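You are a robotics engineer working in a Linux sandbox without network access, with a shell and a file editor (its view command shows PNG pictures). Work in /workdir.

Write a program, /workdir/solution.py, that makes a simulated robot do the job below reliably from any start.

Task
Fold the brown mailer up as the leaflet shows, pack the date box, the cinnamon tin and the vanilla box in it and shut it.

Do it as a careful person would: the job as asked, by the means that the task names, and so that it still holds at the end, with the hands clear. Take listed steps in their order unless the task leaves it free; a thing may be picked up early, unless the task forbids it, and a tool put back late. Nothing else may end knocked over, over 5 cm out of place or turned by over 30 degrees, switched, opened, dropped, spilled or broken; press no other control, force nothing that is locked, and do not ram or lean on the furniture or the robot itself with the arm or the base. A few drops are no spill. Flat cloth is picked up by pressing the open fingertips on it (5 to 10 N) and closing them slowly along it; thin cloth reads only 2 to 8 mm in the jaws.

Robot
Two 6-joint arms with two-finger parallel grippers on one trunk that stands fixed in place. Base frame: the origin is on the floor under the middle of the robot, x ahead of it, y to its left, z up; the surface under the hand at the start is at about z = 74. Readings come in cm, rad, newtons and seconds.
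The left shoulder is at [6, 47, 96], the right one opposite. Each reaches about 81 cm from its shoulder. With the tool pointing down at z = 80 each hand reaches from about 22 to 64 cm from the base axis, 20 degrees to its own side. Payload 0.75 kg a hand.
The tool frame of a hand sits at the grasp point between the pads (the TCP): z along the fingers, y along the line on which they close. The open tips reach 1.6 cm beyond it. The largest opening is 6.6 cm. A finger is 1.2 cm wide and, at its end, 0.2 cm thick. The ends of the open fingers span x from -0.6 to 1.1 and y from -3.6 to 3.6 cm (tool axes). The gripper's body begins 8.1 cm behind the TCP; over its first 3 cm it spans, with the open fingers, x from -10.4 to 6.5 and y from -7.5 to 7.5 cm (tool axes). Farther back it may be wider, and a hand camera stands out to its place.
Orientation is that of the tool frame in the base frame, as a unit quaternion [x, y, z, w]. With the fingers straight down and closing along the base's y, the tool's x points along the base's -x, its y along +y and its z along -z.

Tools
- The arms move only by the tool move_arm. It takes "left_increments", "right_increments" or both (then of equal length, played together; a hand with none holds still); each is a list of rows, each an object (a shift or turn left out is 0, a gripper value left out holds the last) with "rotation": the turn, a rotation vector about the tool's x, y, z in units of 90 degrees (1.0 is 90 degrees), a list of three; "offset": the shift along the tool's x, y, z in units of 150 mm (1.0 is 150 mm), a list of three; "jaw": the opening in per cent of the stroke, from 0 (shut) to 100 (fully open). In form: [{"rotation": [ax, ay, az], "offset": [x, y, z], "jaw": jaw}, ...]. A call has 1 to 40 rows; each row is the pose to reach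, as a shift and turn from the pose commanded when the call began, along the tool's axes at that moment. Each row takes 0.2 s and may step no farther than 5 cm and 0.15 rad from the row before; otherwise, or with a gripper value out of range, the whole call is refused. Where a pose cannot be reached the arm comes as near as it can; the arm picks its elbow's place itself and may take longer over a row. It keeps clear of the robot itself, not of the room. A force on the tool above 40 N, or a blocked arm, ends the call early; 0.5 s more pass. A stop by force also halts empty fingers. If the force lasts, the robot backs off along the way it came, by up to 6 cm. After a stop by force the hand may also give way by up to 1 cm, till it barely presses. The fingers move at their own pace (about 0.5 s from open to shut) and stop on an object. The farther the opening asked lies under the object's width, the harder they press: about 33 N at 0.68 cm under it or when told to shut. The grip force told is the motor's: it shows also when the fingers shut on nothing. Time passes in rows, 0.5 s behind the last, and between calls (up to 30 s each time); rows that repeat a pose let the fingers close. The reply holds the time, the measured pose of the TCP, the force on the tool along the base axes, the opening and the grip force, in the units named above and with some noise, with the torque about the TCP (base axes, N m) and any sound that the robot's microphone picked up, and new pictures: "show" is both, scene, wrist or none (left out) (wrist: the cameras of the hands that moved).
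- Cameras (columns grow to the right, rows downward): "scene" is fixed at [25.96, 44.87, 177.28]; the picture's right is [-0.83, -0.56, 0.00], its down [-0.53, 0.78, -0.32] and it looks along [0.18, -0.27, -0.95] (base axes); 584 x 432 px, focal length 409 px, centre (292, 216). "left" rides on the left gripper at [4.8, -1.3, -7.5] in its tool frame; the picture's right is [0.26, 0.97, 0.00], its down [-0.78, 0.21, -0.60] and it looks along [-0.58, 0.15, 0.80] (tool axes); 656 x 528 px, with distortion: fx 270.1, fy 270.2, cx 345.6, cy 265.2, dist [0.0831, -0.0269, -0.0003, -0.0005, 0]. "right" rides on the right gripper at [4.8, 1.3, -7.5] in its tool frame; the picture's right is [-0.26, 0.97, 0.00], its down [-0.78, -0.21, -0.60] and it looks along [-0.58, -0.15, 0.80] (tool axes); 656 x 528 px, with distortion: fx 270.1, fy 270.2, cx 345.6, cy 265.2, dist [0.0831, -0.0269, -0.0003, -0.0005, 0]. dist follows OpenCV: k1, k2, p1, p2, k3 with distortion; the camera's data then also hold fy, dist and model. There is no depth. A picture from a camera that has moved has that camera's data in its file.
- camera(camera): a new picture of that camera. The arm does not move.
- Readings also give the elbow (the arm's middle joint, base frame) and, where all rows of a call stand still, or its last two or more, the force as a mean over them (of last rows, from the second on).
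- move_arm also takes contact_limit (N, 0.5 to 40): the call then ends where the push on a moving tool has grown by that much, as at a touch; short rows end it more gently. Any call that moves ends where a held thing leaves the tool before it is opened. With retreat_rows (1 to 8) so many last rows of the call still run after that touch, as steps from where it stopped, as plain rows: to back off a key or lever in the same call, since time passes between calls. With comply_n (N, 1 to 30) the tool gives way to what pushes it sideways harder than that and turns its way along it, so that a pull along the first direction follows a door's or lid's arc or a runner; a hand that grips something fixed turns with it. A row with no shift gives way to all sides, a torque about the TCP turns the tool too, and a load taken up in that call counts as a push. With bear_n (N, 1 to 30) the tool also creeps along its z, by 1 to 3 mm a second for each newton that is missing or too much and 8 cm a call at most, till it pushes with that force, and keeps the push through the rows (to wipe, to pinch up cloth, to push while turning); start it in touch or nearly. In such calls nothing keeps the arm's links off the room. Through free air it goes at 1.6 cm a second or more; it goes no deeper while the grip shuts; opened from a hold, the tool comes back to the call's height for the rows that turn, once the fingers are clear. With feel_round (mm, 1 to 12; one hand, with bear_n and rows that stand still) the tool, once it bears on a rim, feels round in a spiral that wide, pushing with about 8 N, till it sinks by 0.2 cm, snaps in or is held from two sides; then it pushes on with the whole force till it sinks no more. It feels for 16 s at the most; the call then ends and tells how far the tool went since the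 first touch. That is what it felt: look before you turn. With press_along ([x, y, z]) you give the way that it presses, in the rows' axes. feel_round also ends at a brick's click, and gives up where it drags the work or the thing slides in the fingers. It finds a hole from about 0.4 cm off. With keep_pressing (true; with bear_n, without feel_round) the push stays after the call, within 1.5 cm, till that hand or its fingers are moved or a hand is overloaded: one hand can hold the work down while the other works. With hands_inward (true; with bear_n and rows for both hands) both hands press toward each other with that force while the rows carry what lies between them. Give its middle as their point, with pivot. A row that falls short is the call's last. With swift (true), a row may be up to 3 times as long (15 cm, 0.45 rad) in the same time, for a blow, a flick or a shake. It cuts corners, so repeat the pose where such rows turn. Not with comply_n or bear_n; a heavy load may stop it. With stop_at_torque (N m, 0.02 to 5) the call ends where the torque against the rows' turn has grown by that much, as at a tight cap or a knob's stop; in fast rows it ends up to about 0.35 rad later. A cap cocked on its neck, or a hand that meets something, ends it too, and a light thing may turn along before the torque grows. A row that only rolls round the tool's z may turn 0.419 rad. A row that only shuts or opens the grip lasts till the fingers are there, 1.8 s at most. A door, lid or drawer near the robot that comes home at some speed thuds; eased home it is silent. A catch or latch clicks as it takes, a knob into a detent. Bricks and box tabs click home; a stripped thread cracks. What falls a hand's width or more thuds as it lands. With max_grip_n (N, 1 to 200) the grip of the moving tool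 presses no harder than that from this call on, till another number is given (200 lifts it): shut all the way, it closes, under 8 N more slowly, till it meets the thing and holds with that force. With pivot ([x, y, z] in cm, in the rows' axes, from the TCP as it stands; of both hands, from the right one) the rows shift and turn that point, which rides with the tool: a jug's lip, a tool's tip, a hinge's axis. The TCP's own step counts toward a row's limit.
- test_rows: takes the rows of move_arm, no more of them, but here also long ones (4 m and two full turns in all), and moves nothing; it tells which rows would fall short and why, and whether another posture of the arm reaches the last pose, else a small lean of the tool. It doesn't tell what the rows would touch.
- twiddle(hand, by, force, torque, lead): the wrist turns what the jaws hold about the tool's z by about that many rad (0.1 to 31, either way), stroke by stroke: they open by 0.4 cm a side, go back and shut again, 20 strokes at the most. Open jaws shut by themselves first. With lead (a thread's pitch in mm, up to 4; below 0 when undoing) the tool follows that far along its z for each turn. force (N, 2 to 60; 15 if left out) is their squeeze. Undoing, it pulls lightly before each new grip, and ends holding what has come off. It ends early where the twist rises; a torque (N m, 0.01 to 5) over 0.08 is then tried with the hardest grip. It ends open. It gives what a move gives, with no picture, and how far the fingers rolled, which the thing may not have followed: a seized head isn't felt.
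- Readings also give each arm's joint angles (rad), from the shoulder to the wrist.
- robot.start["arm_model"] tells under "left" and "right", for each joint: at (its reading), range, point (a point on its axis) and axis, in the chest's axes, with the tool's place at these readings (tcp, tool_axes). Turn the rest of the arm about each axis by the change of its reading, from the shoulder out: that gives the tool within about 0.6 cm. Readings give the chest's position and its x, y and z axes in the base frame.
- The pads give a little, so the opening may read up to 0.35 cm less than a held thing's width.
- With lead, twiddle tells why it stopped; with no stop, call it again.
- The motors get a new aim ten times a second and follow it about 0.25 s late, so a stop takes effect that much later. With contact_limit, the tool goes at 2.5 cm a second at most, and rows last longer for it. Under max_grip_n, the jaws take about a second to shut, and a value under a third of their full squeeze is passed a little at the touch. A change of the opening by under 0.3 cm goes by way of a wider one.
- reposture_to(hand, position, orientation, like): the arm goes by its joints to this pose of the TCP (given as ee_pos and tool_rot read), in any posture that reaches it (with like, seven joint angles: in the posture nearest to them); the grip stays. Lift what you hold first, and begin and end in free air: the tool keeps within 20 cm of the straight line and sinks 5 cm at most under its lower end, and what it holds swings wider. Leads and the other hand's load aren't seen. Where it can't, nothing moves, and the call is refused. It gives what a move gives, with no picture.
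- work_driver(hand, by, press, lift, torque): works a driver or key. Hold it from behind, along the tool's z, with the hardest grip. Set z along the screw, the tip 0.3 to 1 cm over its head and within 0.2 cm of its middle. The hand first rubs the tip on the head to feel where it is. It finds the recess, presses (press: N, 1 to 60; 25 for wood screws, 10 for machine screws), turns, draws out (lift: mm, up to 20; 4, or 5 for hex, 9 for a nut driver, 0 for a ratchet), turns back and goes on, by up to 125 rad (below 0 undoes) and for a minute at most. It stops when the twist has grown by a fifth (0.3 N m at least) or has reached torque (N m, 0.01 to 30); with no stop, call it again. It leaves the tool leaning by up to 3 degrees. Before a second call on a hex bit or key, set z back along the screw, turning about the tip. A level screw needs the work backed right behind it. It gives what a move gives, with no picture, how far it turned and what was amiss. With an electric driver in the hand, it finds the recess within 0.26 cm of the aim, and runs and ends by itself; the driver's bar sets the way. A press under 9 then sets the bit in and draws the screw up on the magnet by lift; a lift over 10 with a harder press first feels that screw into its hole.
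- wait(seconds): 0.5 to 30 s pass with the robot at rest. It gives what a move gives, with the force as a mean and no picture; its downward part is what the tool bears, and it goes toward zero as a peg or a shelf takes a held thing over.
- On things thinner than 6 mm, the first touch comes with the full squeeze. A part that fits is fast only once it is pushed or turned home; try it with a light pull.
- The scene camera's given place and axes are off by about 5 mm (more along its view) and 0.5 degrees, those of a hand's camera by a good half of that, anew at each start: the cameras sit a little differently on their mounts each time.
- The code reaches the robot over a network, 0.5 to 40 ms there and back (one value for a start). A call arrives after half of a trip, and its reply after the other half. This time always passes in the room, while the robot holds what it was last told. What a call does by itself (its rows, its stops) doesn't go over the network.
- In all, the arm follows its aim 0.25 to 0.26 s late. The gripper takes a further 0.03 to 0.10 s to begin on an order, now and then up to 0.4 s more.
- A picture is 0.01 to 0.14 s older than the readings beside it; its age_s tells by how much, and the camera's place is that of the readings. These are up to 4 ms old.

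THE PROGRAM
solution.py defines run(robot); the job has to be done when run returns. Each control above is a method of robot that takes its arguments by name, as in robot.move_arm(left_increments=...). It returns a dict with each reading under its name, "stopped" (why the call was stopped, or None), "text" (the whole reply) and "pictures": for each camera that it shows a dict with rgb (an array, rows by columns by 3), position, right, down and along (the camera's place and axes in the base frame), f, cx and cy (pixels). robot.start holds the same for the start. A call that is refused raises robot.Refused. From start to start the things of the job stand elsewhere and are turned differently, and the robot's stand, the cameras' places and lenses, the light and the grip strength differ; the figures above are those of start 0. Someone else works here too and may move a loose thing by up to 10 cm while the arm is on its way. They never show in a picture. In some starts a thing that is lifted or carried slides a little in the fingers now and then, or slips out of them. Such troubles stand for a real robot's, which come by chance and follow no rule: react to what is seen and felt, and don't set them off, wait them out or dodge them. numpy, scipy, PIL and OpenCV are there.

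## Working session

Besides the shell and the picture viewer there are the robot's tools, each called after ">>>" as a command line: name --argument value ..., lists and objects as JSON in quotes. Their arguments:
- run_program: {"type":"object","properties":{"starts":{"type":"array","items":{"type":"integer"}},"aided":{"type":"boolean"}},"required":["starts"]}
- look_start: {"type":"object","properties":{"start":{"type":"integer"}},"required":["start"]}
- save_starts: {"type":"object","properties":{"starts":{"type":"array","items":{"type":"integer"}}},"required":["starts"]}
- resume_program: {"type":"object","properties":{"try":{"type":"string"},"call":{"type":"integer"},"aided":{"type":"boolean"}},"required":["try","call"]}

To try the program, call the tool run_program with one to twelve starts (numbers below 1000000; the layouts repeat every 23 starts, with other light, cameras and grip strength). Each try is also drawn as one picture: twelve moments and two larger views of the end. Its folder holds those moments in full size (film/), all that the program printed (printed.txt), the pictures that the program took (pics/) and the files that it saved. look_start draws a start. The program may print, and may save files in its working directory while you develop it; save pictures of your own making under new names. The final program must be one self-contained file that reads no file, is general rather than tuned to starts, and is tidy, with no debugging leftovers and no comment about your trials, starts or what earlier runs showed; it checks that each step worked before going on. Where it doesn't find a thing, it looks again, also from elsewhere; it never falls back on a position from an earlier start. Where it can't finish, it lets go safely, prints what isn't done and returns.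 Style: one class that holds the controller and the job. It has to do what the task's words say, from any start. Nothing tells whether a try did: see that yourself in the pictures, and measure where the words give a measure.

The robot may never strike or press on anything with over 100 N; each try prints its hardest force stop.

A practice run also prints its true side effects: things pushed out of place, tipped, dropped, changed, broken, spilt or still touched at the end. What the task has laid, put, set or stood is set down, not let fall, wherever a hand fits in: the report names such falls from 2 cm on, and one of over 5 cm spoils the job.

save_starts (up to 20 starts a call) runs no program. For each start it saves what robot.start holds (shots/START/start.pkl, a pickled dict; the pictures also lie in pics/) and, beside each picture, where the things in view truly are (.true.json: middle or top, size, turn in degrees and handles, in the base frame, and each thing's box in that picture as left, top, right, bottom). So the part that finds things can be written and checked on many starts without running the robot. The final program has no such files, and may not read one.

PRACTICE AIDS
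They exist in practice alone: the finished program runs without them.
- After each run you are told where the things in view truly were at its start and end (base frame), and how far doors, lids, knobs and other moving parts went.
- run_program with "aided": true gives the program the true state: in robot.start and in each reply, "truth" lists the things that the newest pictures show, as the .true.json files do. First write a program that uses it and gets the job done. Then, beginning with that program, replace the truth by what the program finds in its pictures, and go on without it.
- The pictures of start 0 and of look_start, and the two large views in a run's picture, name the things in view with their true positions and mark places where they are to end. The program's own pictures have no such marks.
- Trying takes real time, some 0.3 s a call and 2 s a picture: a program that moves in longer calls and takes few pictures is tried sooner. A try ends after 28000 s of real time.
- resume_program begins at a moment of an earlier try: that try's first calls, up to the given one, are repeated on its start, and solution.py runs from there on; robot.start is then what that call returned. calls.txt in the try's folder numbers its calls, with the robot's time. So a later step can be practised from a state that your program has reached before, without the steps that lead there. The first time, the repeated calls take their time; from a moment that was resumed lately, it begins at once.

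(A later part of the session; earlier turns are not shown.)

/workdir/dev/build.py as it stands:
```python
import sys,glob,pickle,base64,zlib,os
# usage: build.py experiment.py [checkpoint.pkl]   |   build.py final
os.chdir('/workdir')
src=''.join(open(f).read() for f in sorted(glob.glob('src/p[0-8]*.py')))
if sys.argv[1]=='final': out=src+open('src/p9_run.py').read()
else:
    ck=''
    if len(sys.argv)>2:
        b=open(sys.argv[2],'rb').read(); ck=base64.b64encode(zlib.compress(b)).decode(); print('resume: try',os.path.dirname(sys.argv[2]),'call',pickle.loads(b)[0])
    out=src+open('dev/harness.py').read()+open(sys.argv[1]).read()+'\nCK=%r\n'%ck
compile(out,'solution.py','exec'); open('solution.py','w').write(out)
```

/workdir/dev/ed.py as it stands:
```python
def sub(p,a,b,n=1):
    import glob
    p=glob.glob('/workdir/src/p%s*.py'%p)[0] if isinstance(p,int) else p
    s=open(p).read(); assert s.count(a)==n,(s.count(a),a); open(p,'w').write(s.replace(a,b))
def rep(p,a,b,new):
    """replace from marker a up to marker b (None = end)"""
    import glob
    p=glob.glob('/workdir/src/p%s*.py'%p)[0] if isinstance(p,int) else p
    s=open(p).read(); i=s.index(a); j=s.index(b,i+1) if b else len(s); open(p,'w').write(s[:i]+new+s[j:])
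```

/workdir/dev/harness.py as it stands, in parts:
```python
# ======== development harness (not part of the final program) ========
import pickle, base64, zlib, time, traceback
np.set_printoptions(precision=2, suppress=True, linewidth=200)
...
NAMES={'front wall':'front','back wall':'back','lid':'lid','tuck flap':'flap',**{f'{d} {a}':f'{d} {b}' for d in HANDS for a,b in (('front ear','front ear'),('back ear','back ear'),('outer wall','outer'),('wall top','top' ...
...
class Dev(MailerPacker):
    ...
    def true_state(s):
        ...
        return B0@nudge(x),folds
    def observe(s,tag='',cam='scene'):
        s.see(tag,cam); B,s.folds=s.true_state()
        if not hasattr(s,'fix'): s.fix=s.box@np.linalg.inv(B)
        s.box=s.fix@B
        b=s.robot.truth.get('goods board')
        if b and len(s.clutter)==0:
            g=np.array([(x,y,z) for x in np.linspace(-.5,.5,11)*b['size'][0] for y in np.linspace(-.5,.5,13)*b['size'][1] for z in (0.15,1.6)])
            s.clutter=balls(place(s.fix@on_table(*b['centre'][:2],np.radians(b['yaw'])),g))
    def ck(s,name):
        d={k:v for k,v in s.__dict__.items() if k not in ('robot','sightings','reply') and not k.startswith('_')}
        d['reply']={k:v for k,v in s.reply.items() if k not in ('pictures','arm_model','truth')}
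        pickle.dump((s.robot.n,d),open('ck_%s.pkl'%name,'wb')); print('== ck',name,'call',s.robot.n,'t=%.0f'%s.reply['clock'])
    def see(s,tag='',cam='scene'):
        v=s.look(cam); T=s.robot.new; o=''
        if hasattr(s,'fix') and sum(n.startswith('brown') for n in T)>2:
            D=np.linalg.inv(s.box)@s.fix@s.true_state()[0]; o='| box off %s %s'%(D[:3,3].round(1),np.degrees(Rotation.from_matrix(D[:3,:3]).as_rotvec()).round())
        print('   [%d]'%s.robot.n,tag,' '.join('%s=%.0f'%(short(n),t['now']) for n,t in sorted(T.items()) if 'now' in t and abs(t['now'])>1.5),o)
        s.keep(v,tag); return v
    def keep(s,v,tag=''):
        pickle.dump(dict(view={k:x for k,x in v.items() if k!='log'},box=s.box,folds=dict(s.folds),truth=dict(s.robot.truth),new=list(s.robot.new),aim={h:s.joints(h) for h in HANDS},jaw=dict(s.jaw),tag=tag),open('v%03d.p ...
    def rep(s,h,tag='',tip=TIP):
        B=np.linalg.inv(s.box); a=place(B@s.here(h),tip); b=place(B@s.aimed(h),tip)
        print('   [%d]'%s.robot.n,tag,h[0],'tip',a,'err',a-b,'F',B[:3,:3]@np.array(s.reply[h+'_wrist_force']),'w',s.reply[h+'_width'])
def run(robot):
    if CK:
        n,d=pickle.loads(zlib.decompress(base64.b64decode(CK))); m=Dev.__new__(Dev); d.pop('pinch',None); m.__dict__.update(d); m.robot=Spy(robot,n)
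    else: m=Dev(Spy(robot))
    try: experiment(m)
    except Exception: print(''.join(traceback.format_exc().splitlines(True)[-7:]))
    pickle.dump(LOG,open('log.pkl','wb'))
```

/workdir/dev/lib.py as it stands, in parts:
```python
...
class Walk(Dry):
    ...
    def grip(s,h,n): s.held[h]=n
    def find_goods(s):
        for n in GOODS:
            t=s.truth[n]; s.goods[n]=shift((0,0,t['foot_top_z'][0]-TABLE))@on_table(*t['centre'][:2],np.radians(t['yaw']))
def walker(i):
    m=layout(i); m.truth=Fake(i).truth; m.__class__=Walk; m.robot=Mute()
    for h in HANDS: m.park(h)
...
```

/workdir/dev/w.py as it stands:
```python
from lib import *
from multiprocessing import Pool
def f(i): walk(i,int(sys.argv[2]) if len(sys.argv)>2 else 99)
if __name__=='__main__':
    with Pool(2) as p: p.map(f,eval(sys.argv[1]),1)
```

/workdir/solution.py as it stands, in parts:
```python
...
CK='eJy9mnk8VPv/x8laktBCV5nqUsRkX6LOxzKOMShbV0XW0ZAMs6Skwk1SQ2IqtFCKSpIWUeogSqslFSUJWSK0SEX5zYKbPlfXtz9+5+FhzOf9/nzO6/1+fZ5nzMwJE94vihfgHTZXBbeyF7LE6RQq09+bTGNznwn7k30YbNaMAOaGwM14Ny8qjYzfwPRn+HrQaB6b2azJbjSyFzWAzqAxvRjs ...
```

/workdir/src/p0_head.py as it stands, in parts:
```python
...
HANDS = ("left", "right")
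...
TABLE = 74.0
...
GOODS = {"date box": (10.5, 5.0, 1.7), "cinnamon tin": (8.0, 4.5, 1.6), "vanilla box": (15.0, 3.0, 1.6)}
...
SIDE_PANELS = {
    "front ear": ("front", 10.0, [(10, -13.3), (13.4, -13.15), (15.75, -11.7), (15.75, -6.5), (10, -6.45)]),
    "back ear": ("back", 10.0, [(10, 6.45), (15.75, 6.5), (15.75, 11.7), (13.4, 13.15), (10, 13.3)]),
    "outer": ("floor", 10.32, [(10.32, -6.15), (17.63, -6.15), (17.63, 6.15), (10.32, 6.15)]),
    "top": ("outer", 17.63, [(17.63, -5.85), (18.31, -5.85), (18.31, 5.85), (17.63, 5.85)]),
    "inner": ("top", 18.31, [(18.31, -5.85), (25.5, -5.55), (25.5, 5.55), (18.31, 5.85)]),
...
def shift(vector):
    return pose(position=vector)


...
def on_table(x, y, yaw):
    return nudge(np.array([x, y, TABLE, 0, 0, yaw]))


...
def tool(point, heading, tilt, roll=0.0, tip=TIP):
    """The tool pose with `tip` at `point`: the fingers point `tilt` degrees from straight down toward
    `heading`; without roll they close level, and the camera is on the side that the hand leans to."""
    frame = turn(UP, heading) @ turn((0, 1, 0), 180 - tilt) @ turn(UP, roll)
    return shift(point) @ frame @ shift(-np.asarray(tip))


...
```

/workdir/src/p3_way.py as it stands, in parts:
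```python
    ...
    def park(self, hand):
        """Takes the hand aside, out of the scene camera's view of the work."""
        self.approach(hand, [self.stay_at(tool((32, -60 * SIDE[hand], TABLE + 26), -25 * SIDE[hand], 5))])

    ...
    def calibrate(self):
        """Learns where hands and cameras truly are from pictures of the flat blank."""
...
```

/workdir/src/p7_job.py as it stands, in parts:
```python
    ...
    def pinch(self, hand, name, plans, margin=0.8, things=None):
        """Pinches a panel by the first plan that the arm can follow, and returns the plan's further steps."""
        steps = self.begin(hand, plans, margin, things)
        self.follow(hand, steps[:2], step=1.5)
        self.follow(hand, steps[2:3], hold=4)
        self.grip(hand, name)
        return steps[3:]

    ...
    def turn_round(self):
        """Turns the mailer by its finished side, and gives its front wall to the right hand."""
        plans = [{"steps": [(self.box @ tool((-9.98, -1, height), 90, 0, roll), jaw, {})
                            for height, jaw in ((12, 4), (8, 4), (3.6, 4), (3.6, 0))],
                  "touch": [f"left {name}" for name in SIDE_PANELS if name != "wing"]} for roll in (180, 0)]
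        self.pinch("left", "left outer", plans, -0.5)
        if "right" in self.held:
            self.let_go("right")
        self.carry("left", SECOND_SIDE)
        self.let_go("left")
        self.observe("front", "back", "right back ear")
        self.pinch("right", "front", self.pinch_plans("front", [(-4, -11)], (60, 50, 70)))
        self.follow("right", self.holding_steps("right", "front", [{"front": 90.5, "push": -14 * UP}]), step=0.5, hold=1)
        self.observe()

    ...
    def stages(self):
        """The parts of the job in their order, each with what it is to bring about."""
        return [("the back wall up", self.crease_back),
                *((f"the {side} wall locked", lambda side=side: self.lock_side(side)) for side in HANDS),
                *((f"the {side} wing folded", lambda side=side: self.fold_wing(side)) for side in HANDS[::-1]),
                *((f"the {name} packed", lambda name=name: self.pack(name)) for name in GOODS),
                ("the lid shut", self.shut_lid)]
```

```bash
cd /workdir/dev; python3 - <<'E'
from ed import *
rep(7,'''        plans = [{"steps": [(self.box @ tool((-9.98''','''        self.pinch("left", "left outer"''','''        grips = [self.box @ tool((-9.98, -1, 3.6), 90, tilt, 180) for tilt in (0, 8, -8, 16)]
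        plans = [{"steps": [(grip @ shift((0, 0, -back)), jaw, {}) for back, jaw in ((8.5, 4), (4.5, 4), (0, 4), (0, 0))],
                  "touch": [f"left {name}" for name in SIDE_PANELS if name != "wing"]} for grip in grips]
''')
E
OMP_NUM_THREADS=1 OPENBLAS_NUM_THREADS=1 timeout 550 python3 w.py "[0,7,9,11,19,1]" | sort -n | cut -c1-250
python3 - <<'E'
from ed import *
sub('harness.py',"    def observe(s,tag='',cam='scene'):\n        s.see(tag,cam); B,s.folds=s.true_state()","""    def find_goods(s):
        for n in GOODS:
            t=s.robot.truth[n]; s.goods[n]=s.fix@shift((0,0,t['foot_top_z'][0]-TABLE))@on_table(*t['centre'][:2],np.radians(t['yaw']))
    def observe(s,*creases,aloft=False):
        s._ask=(creases,aloft); s.see(sys._getframe(1).f_code.co_name); s._ask=None; B,s.folds=s.true_state()""")
sub('harness.py',"import pickle, base64","import sys, pickle, base64")
sub('harness.py',"jaw=dict(s.jaw),tag=tag)","jaw=dict(s.jaw),tag=tag,ask=getattr(s,'_ask',None),held=dict(s.held),fix=getattr(s,'fix',None),zero=dict(s.zero),mount=dict(s.mount))")
sub('harness.py',"d.pop('pinch',None); m.__dict__.update(d); m.robot","d.pop('pinch',None); m.held={}; m.goods={}; m.__dict__.update(d); m.robot")
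sub('harness.py',"""for n,t in sorted(T.items()) if 'now' in t and abs(t['now'])>1.5),o)""","""for n,t in sorted(T.items()) if 'now' in t and abs(t['now']-s.folds[NAMES[n[13:]]])>3),o)""")
E
cat > job.py <<'E'
def experiment(m):
    if not CK:
        for h in HANDS: m.park(h)
        print('calibrated',m.calibrate()); m.observe(); m.done=0; m.ck('s0')
    for k,(name,f) in enumerate(m.stages()):
        if k<m.done: continue
        f(); m.done=k+1; m.ck('s%d'%m.done)
    print('ALL DONE')
E
head -12 e5.py e7.py | cut -c1-200; cd ..; python3 dev/build.py dev/job.py
```

```text
 0 (35 30 -91) | (41 30 -106) 1s | (36 28 -98) 1s | (35 18 64) 1s | 3 0s | (33 11 -5) 1s | 5 0s | 6 0s | 7 0s | 8 1s
 1 (35 20 -80) | (41 28 -106) 1s | (36 23 -98) 1s | (35 18 64) 1s | 3 0s | (33 11 -5) 1s | 5 0s | 6 0s | 7 0s | 8 1s
 7 (27 32 -93) | (41 28 -106) 1s | (36 29 -98) 1s | (35 18 64) 1s | 3 0s | (33 11 -5) 1s | 5 0s | 6 0s | 7 0s | 8 1s
 9 (38 32 -92) | (41 28 -106) 1s | (36 27 -98) 1s | (35 18 64) 2s | 3 0s | (33 11 -5) 1s | 5 0s | 6 0s | 7 0s | 8 1s
11 (32 25 -60) | (41 28 -106) 1s | (36 24 -98) 1s | (35 18 64) 1s | 3 0s | (33 11 -5) 1s | 5 0s | 6 0s | 7 0s | 8 1s
19 (38 29 -90) | (41 28 -106) 1s | (36 26 -98) 1s | (35 18 64) 1s | 3 0s | (33 11 -5) 1s | 5 0s | 6 0s | 7 0s | 8 1s
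==> e5.py <==
def experiment(m):
    m.clutter=NOTHING; m.observe(); h='left'
    plan,grip=m.team('left',m.plough_plans('left wing',[(-15.65,22.5,a,10) for a in (-35,-50)],60),())
    m.hold('right',grip,26)
    path, tip, ways = plan["path"], plan["tip"], np.array(plan["ways"])
    m.travel(h, plan["chain"][0]); m.touch_down(h, path[1:3], 4)
    down = m.push[h][2] + 2
    for _ in range(8):
        m.give_way(h, tip); m.move(h, push=7 * ways[0] + down * UP, hold=1)
        felt = np.array(m.reply[f"{h}_wrist_force"])
        if -felt @ ways[0] > max(felt[2], 0) + 3.5: break
        down += np.clip(0.5 * (felt[2] - 2), -1.5, 5)

==> e7.py <==
def experiment(m):
    h='left'; W='left wing'
    m.let_go('right'); m.park('right'); m.folds={n:0.0 for n in PANELS}; m.folds[W]=40
    rel=np.linalg.inv(m.box)@m.aimed(h)
    m.box=m.box@np.eye(4); goal=on_table(33,30,np.radians(-90))
    m.move(h,goal@rel,step=1.5,hold=1); m.observe('carried'); print(m.box[:2,3],yaw_of(m.box))
    m.folds={n:0.0 for n in PANELS}; m.folds[W]=40
    m.box=on_table(*m.box[:2,3],np.radians(yaw_of(m.box)))
    for wend in (10,25,40):
        folds=[{'back':108*t,'lid':12*min(1,5*t),W:40+(wend-40)*t} for t in np.linspace(0,1,10)]
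        path=[m.panel(W,f)@m.pinch for f in folds]
        ch=m.track(h,m.aim[h],path,99,9); print(wend,m.leeway(ch),np.degrees(ch[-1]))
```

```bash
cd /workdir && wc -l src/* dev/*.py && ls runs | tail -5
```

```text
   220 src/p0_head.py
   157 src/p1_arm.py
   147 src/p2_see.py
   184 src/p3_way.py
   153 src/p5_fold.py
   153 src/p6_work.py
   348 src/p7_job.py
     8 dev/a.py
     8 dev/b.py
    41 dev/base0.py
    21 dev/base1.py
    11 dev/build.py
    19 dev/c.py
    22 dev/cal1.py
    29 dev/cal2.py
    21 dev/e1.py
     9 dev/e10.py
    17 dev/e11.py
    12 dev/e12.py
    23 dev/e13.py
    11 dev/e14.py
    15 dev/e15.py
    16 dev/e16.py
    21 dev/e17.py
    16 dev/e18.py
    22 dev/e19.py
    22 dev/e2.py
    16 dev/e20.py
    10 dev/e21.py
    19 dev/e22.py
    17 dev/e23.py
     5 dev/e24.py
    11 dev/e25.py
    14 dev/e26.py
    15 dev/e27.py
    24 dev/e28.py
    13 dev/e29.py
    19 dev/e3.py
    15 dev/e30.py
     6 dev/e4.py
    20 dev/e5.py
    12 dev/e6.py
    22 dev/e7.py
     8 dev/e8.py
    10 dev/e9.py
     9 dev/ed.py
    42 dev/flatfit.py
    26 dev/geo.py
    74 dev/harness.py
     8 dev/job.py
    18 dev/k2.py
    26 dev/kin.py
    21 dev/lag.py
    17 dev/lay.py
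   112 dev/lib.py
    28 dev/misc1.py
    17 dev/mont.py
    16 dev/show.py
    17 dev/stiff.py
     9 dev/t1.py
     4 dev/t10.py
    15 dev/t11.py
    22 dev/t12.py
    14 dev/t13.py
    25 dev/t14.py
     9 dev/t15.py
     7 dev/t2.py
    21 dev/t3.py
    13 dev/t4.py
    25 dev/t5.py
    12 dev/t6.py
    16 dev/t7.py
    23 dev/t8.py
    21 dev/t9.py
    35 dev/tips.py
     5 dev/w.py
  2689 total
052_start1
053_start1
054_start1
055_start1
056_start1
```

```bash
cd /workdir && cat src/p0_head.py src/p1_arm.py
```

```text
"""Folds a roll-end mailer from its flat blank, packs three goods in it and shuts it.

Lengths are in cm and poses are 4 x 4 matrices. The mailer's frame lies on the table under the middle of
its floor: u runs to its right, v toward its lid.
"""
import contextlib
import itertools

import cv2
import numpy as np
from scipy.ndimage import map_coordinates
from scipy.optimize import least_squares
from scipy.spatial import ConvexHull, cKDTree
from scipy.spatial.distance import cdist
from scipy.spatial.transform import Rotation

HANDS = ("left", "right")
SIDE = {"left": -1, "right": 1}
OTHER = {"left": "right", "right": "left"}
TABLE = 74.0
STAND_FRONT, STAND_BOTTOM, STAND_TOP = 17.7, 77.1, 83.5
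UP = np.array([0.0, 0.0, 1.0])

# The arm: links, joint ranges, stiffness (N m per rad) and friction (rad); sag and further friction
# grow with the lever (cm) that the hand's weight has on a joint.
UPPER_ARM, FOREARM, HAND_LENGTH = np.array([5.956, 0.0, 30.0]), 30.0, 19.97
LOW = np.array([-3.0, -1.77, 0.35, -3.0, -1.79, -3.0])
HIGH = np.array([3.0, 1.19, 3.05, 3.0, 2.15, 3.0])
STIFFNESS = np.array([70.0, 240.0, 240.0, 60.0, 110.0, 50.0])
FRICTION = np.radians([0.22, 0.12, 0.26, 0.15, 0.08, 0.25])
SAG_PER_LEVER, FRICTION_PER_LEVER = np.radians(0.021), np.radians(0.008)
STROKE = 6.6
CREASE = 176
TIP = np.array([0.4, 0.0, 1.6])

# The outline of the open fingers' ends as the left hand's camera sees it, in the plane of the tips.
FINGER_OUTLINES = ([(-1.37, -3.78), (-0.12, -3.33), (0.92, -3.33), (0.59, -4.28)],
                   [(0.59, 4.53), (0.89, 3.28), (-0.12, 3.28), (-1.44, 4.16)])

# The goods in the order of stacking, with their sizes.
GOODS = {"date box": (10.5, 5.0, 1.7), "cinnamon tin": (8.0, 4.5, 1.6), "vanilla box": (15.0, 3.0, 1.6)}

# Where the mailer stands (x, y, heading) for each part of the work.
CREASING, FIRST_SIDE, SECOND_SIDE, PACKING = (41, 28, -106), (36, 23, -98), (35, 18, 64), (33, 11, -5)
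BOWS = ((0, 0), (3, 0), (0, 4), (5, 5), (-4, 4), (0, 9), (8, 0), (6, 10))

# The blank: the right half of its outline, and its panels as parent, crease point, outward way and shape.
CARD = 0.3
HALF_OUTLINE = [(1.3, -13.45), (10, -13.45), (10.1, -13.3), (13.4, -13.15), (15.75, -11.7), (15.75, -6.65),
                (15.5, -6.45), (15.5, -6.15), (17.63, -6.15), (17.63, -5.85), (25.5, -5.55), (25.5, 5.55),
                (17.63, 5.85), (17.63, 6.15), (15.5, 6.15), (15.5, 6.45), (15.75, 6.65), (15.75, 11.7),
                (13.4, 13.15), (10, 13.35), (9.3, 13.6), (10.5, 13.9), (12, 14.8), (14, 16.7), (15.65, 18.9),
                (15.65, 22.5), (9.3, 24.8), (9.3, 25.39), (8.8, 25.39), (8.8, 30.4), (8.3, 31.65), (7, 32.2),
                (0, 32.2)]
PANELS = {
    "floor": (None, (0, 0), (1, 0), [(-10.32, -6.15), (10.32, -6.15), (10.32, 6.15), (-10.32, 6.15)]),
    "front": ("floor", (0, -6.15), (0, -1), [(-10, -13.45), (10, -13.45), (10, -6.15), (-10, -6.15)]),
    "back": ("floor", (0, 6.15), (0, 1), [(-10, 6.15), (10, 6.15), (10, 13.48), (-10, 13.48)]),
    "lid": ("back", (0, 13.48), (0, 1), [(-9.3, 13.48), (9.3, 13.48), (9.3, 25.39), (-9.3, 25.39)]),
    "flap": ("lid", (0, 25.39), (0, 1), [(-8.8, 25.39), (8.8, 25.39), (8.8, 30.4), (8.3, 31.65), (7, 32.2),
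                                         (-7, 32.2), (-8.3, 31.65), (-8.8, 30.4)]),
}
SIDE_PANELS = {
    "front ear": ("front", 10.0, [(10, -13.3), (13.4, -13.15), (15.75, -11.7), (15.75, -6.5), (10, -6.45)]),
    "back ear": ("back", 10.0, [(10, 6.45), (15.75, 6.5), (15.75, 11.7), (13.4, 13.15), (10, 13.3)]),
    "outer": ("floor", 10.32, [(10.32, -6.15), (17.63, -6.15), (17.63, 6.15), (10.32, 6.15)]),
    "top": ("outer", 17.63, [(17.63, -5.85), (18.31, -5.85), (18.31, 5.85), (17.63, 5.85)]),
    "inner": ("top", 18.31, [(18.31, -5.85), (25.5, -5.55), (25.5, 5.55), (18.31, 5.85)]),
    "wing": ("lid", 9.17, [(9.17, 13.6), (10.5, 13.9), (12, 14.8), (14, 16.7), (15.65, 18.9), (15.65, 22.5),
                           (9.17, 24.8)]),
}
PANELS.update({
    f"{side} {name}": (f"{side} {parent}" if parent in SIDE_PANELS else parent, (sign * crease, 0), (sign, 0),
                       [(sign * u, v) for u, v in shape[::sign]])
    for side, sign in SIDE.items() for name, (parent, crease, shape) in SIDE_PANELS.items()})


def require(condition, otherwise):
    if not condition:
        raise RuntimeError(otherwise)


def unit(vector):
    vector = np.asarray(vector, float)
    return vector / np.linalg.norm(vector, axis=-1, keepdims=True)


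def pose(rotation=np.eye(3), position=(0, 0, 0)):
    matrix = np.eye(4)
    matrix[:3, :3], matrix[:3, 3] = rotation, position
    return matrix


def turn(axis, degrees, point=(0, 0, 0)):
    """The turn about an axis through a point."""
    rotation = Rotation.from_rotvec(unit(axis) * np.radians(degrees)).as_matrix()
    return pose(rotation, point - rotation @ point)


def shift(vector):
    return pose(position=vector)


def nudge(six):
    """The pose given by three shifts and a rotation vector."""
    return pose(Rotation.from_rotvec(six[3:]).as_matrix(), six[:3])


def on_table(x, y, yaw):
    return nudge(np.array([x, y, TABLE, 0, 0, yaw]))


def footing(frame):
    """The x, y and heading (rad) of a pose."""
    return np.array([*frame[:2, 3], np.arctan2(frame[1, 0], frame[0, 0])])


def place(frame, points):
    return np.asarray(points, float) @ frame[:3, :3].T + frame[:3, 3]


def tool(point, heading, tilt, roll=0.0, tip=TIP):
    """The tool pose with `tip` at `point`: the fingers point `tilt` degrees from straight down toward
    `heading`; without roll they close level, and the camera is on the side that the hand leans to."""
    frame = turn(UP, heading) @ turn((0, 1, 0), 180 - tilt) @ turn(UP, roll)
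    return shift(point) @ frame @ shift(-np.asarray(tip))


def between(start, end, step=2.5, angle=0.1):
    """Evenly spaced poses after `start` up to `end`."""
    spin = Rotation.from_matrix(start[:3, :3].T @ end[:3, :3]).as_rotvec()
    way = end[:3, 3] - start[:3, 3]
    count = int(max(np.linalg.norm(way) / step, np.linalg.norm(spin) / angle)) + 1
    return [pose(start[:3, :3] @ Rotation.from_rotvec(spin * part).as_matrix(), start[:3, 3] + way * part)
            for part in np.arange(1, count + 1) / count]


def about_z(angle):
    cos, sin = np.cos(angle), np.sin(angle)
    return np.array([[cos, -sin, 0], [sin, cos, 0], [0, 0, 1]])


def about_y(angle):
    cos, sin = np.cos(angle), np.sin(angle)
    return np.array([[cos, 0, sin], [0, 1, 0], [-sin, 0, cos]])


def along_edges(corners, step, shortest=1.0):
    """Points along a counter-clockwise line of corners, with the outward normals there."""
    points, normals = [], []
    for a, b in zip(np.array(corners[:-1], float), np.array(corners[1:], float)):
        length = np.linalg.norm(b - a)
        if length >= shortest:
            count = max(round(length / step), 1)
            points += [a + (b - a) * (k + 1) / (count + 1) for k in range(count)]
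            normals += [np.array([b[1] - a[1], a[0] - b[0]]) / length] * count
    return np.c_[points, np.zeros(len(points))], np.c_[normals, np.zeros(len(points))]


def panel_frames(folds):
    """Where each panel of the flat blank goes when the creases stand at these angles (degrees)."""
    frames = {None: np.eye(4)}
    for name, (parent, crease, way, _) in PANELS.items():
        frames[name] = frames[parent] @ turn((way[1], -way[0], 0), folds.get(name, 0.0), (*crease, CARD / 2))
    return frames


def scatter(shape, step=1.3):
    """Points on the rim and all over the face of a flat panel."""
    rim = along_edges(shape + shape[:1], step, 0.1)[0][:, :2]
    grid = np.mgrid[-27:27:step, -15:33:step].reshape(2, -1).T
    face = [point for point in grid if cv2.pointPolygonTest(np.float32(shape), tuple(point), False) > 0]
    points = np.vstack([shape, rim, *face])
    return np.c_[points, np.full(len(points), CARD / 2)]


PANEL_POINTS = {name: scatter(panel[3]) for name, panel in PANELS.items()}
PANEL_RIMS = {name: ConvexHull(panel[3]).equations for name, panel in PANELS.items()}


def over_panel(name, points, margin=0.0):
    """Which points of the blank's drawing lie over a panel."""
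    return (points[..., :2] @ PANEL_RIMS[name][:, :2].T + PANEL_RIMS[name][:, 2]).max(-1) < margin


def solid(near, far, slices=4):
    """A tapered box between two rectangles (z, x from, x to, y from, y to): points in it, and its planes."""
    points = np.array([(x, y, z) for z, x0, x1, y0, y1 in np.linspace(near, far, slices)
                       for x in np.linspace(x0, x1, 3) for y in np.linspace(y0, y1, 3)])
    return points, np.unique(ConvexHull(points).equations.round(6), axis=0)


# One half of the hand in the tool's frame: a finger (from its pad), the rail, two cameras and the motor.
FINGER, FINE_FINGER = (solid((1.6, -0.12, 0.92, 0, 0.15), (-8.1, -2.2, 2.6, 0, 4.2), slices) for slices in (4, 50))
PALM = [solid((-8.1, -2, 2, -1, 7.5), (-10.5, -2, 2, -1, 7.5)),
        solid((-7, 3.5, 6.5, -1, 3), (-10, 1, 6.5, -1, 3)),
        solid((-9, -10.4, -4.5, -1, 2.5), (-14.5, -10.4, -1, -1, 2.5)),
        solid((-10.5, -3.3, 3.3, -1, 3.3), (-23, -3.5, 3.5, -1, 3.5))]
ARM_RADIUS = 4.5
NOTHING = np.zeros((0, 4))


def balls(points, radius=0.0):
    return np.c_[points, np.full(len(points), radius)]


def project(view, points):
    """Pixels of points in a view: a picture with its camera's pose under "pose"."""
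    local = (np.asarray(points, float) - view["pose"][:3, 3]) @ view["pose"][:3, :3]
    x, y = np.moveaxis(local[..., :2] / np.maximum(local[..., 2:], 1e-3), -1, 0)
    k1, k2 = view.get("dist", (0, 0))[:2]
    square = np.minimum(x * x + y * y, 3.0)
    scale = 1 + k1 * square + k2 * square ** 2
    return np.stack([view["f"] * x * scale + view["cx"], view.get("fy", view["f"]) * y * scale + view["cy"]], -1)


def sample(image, pixels, order=1):
    return map_coordinates(image, [pixels[..., 1], pixels[..., 0]], order=order, output=np.float32)


class MailerPacker:
    """The controller of the two arms, and the job."""

    def __init__(self, robot):
        self.robot = robot
        self.reply = robot.start
        self.shoulder = {hand: np.array([6.0, -47.0 * SIDE[hand], 96.0]) for hand in HANDS}
        self.zero = {hand: np.zeros(6) for hand in HANDS}
        self.mount = {camera: np.zeros(6) for camera in HANDS + ("scene",)}
        self.aim = {hand: self.joints(hand) for hand in HANDS}
        self.sent = {hand: self.forward(hand, self.aim[hand]) for hand in HANDS}
        self.way = {hand: np.zeros(6) for hand in HANDS}
        self.push = {hand: np.zeros(3) for hand in HANDS}
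        self.jaw = {hand: STROKE for hand in HANDS}
        self.box = None
        self.folds = {name: 0.0 for name in PANELS}
        self.clutter = NOTHING
        self.held = {}
        self.locked = []
        self.goods = {}
        self.packed = []

    # ------------------------------------------------------------------------------------- kinematics

    def joints(self, hand):
        """The joint angles as they truly are."""
        return np.delete(self.reply[f"{hand}_joint angles"], 2) + self.zero[hand]

    def links(self, hand, q):
        """The tool's pose, and a point on each joint's axis with that axis."""
        sign, shoulder = SIDE[hand], self.shoulder[hand]
        base = about_z(sign * q[0])
        forearm = base @ about_y(q[1] + q[2])
        fork = forearm @ about_z(sign * q[3])
        flange = fork @ about_y(q[4]) @ about_z(sign * q[5])
        elbow = shoulder + base @ about_y(q[1]) @ UPPER_ARM
        wrist = elbow + FOREARM * forearm[:, 2]
        points = np.array([shoulder, shoulder, elbow, wrist, wrist, wrist])
        axes = np.array([sign * UP, base[:, 1], base[:, 1], sign * forearm[:, 2], fork[:, 1], sign * flange[:, 2]])
        return pose(flange, wrist + HAND_LENGTH * flange[:, 2]), points, axes

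    def forward(self, hand, q):
        return self.links(hand, q)[0]

    def postures(self, hand, target):
        """The two sets of joint angles that give a pose, one for each way of bending the wrist."""
        sign, upper = SIDE[hand], np.linalg.norm(UPPER_ARM)
        crank = np.arctan2(UPPER_ARM[0], UPPER_ARM[2])
        x, y, z = wrist = target[:3, 3] - HAND_LENGTH * target[:3, 2] - self.shoulder[hand]
        bend = np.arccos(np.clip((wrist @ wrist - upper ** 2 - FOREARM ** 2) / (2 * upper * FOREARM), -1, 1))
        lean = np.arctan2(np.hypot(x, y), z) - np.arctan2(FOREARM * np.sin(bend), upper + FOREARM * np.cos(bend))
        swing = np.arctan2(y, x)
        rest = (about_z(swing) @ about_y(lean + bend)).T @ target[:3, :3]
        return [np.array([sign * swing, lean - crank, bend + crank, sign * np.arctan2(k * rest[1, 2], k * rest[0, 2]),
                          k * np.arccos(np.clip(rest[2, 2], -1, 1)), sign * np.arctan2(k * rest[2, 1], -k * rest[2, 0])])
                for k in (1, -1)]

    def track(self, hand, q, waypoints, step=2.5, angle=0.1):
        """The joint angles along straight lines through the waypoints, starting from `q`."""
        chain, last = [q], self.forward(hand, q)
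        for waypoint in waypoints:
            for target in between(last, waypoint, step, angle):
                changes = [(option - chain[-1] + np.pi) % (2 * np.pi) - np.pi for option in self.postures(hand, target)]
                chain.append(chain[-1] + min(changes, key=lambda change: np.abs(change).sum()))
            last = waypoint
        return np.array(chain)

    @staticmethod
    def leeway(chain):
        """How far (rad) a track stays from the joints' limits and from a sudden swing of the wrist."""
        swing = np.abs(np.diff(chain, axis=0)).max(initial=0)
        return min((chain - LOW).min(), (HIGH - chain).min(), 0.7 - swing)

    def here(self, hand):
        """The tool's true pose."""
        return self.forward(hand, self.joints(hand))

    def aimed(self, hand):
        return self.forward(hand, self.aim[hand])

    # ----------------------------------------------------------------------------------------- motion

    def order(self, hand, q, push):
        """The pose to command so that the soft joints come to `q` and the tool pushes with `push` (N)."""
        frame, points, axes = self.links(hand, q)
        torques = np.cross(axes, place(frame, TIP) - points) @ push / 100
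        levers = np.cross(axes, place(frame, (0, 0, -12)) - points) @ -UP
        lag = SAG_PER_LEVER * levers - (FRICTION + FRICTION_PER_LEVER * np.abs(levers)) * self.way[hand]
        return self.forward(hand, q - self.zero[hand] - lag + torques / STIFFNESS)

    def steer(self, hand, q, moving=True):
        """Notes the way that each joint has been moving, which its friction works against."""
        self.way[hand] = np.clip(self.way[hand] + moving * (q - self.aim[hand]) / 0.002, -1, 1)
        self.aim[hand] = q

    def leg(self, hand, last, waypoint, force, jaw, step):
        """The poses and openings to command on a straight way; the push and the opening change evenly."""
        chain, orders = self.track(hand, self.aim[hand], [waypoint], step), [last]
        if (chain < LOW - 0.05).any() or (chain > HIGH + 0.04).any():
            self.resume(hand)
            raise RuntimeError(f"the {hand} hand cannot reach")
        for q, part in zip(chain[1:], np.linspace(self.push[hand], force, len(chain))[1:]):
            self.steer(hand, q)
            orders += between(orders[-1], self.order(hand, q, part), max(1.5 * step, 1.5), 0.14)
        openings = np.linspace(self.jaw[hand], jaw, len(orders))
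        self.push[hand], self.jaw[hand] = np.array(force, float), float(jaw)
        return list(zip(orders, openings))[1:]

    def drive(self, ways, step=2.5, hold=0, **options):
        """Takes one hand, or both in step, through waypoints, each with a push and an opening."""
        orders = {hand: [(self.sent[hand], self.jaw[hand])] for hand in ways}
        for stage in zip(*ways.values()):
            legs = {hand: self.leg(hand, orders[hand][-1][0], *goal, step) for hand, goal in zip(ways, stage)}
            count = max(map(len, legs.values()))
            for hand, leg in legs.items():
                orders[hand] += [leg[k * len(leg) // count] for k in range(count)]
        return self.play({hand: rows[1:] + rows[-1:] * hold for hand, rows in orders.items()}, options)

    def move(self, hand, *waypoints, push=(0, 0, 0), jaw=None, **options):
        jaw = self.jaw[hand] if jaw is None else jaw
        return self.drive({hand: [(frame, push, jaw) for frame in waypoints or [self.aimed(hand)]]}, **options)

    def play(self, orders, options):
        """Sends poses and openings as rows. Returns why they were stopped, if they were."""
        while any(orders.values()):
            backs, rows = {hand: np.linalg.inv(self.sent[hand]) for hand in orders}, {hand: [] for hand in orders}
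            while any(orders.values()) and all(len(part) < 40 and not (part and np.linalg.norm(part[-1]["rotation"]) > 1.6)
                                               for part in rows.values()):
                for hand, part in rows.items():
                    self.sent[hand], opening = orders[hand].pop(0)
                    row = backs[hand] @ self.sent[hand]
                    part.append({"offset": (row[:3, 3] / 15).tolist(), "jaw": float(np.clip(100 * opening / STROKE, 0, 100)),
                                 "rotation": (Rotation.from_matrix(row[:3, :3]).as_rotvec() / (np.pi / 2)).tolist()})
            self.reply = self.robot.move_arm(**{f"{hand}_increments": part for hand, part in rows.items()}, **options)
            if self.reply["stopped"] or "out of reach" in self.reply["text"]:
                for hand in orders:
                    self.resume(hand)
                return self.reply["stopped"] or "out of reach"
        return None

    def resume(self, hand):
        """After a stop the robot takes the measured pose as its command."""
        self.aim[hand], self.push[hand] = self.joints(hand), np.zeros(3)
        self.sent[hand] = self.forward(hand, self.aim[hand] - self.zero[hand])

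    def swing(self, hand, goal):
        """Goes to these joint angles by turning all joints evenly."""
        for q in np.linspace(self.aim[hand], goal, int(np.abs(goal - self.aim[hand]).max() / 1.0) + 2)[1:]:
            self.steer(hand, q)
            self.sent[hand] = target = self.order(hand, q, np.zeros(3))
            self.reply = self.robot.reposture_to(
                hand=hand, position=target[:3, 3].tolist(), like=np.insert(q, 2, 0).tolist(),
                orientation=Rotation.from_matrix(target[:3, :3]).as_quat().tolist())
            if self.reply["stopped"]:
                self.resume(hand)
                raise RuntimeError(f"the {hand} arm was stopped on its way")
```

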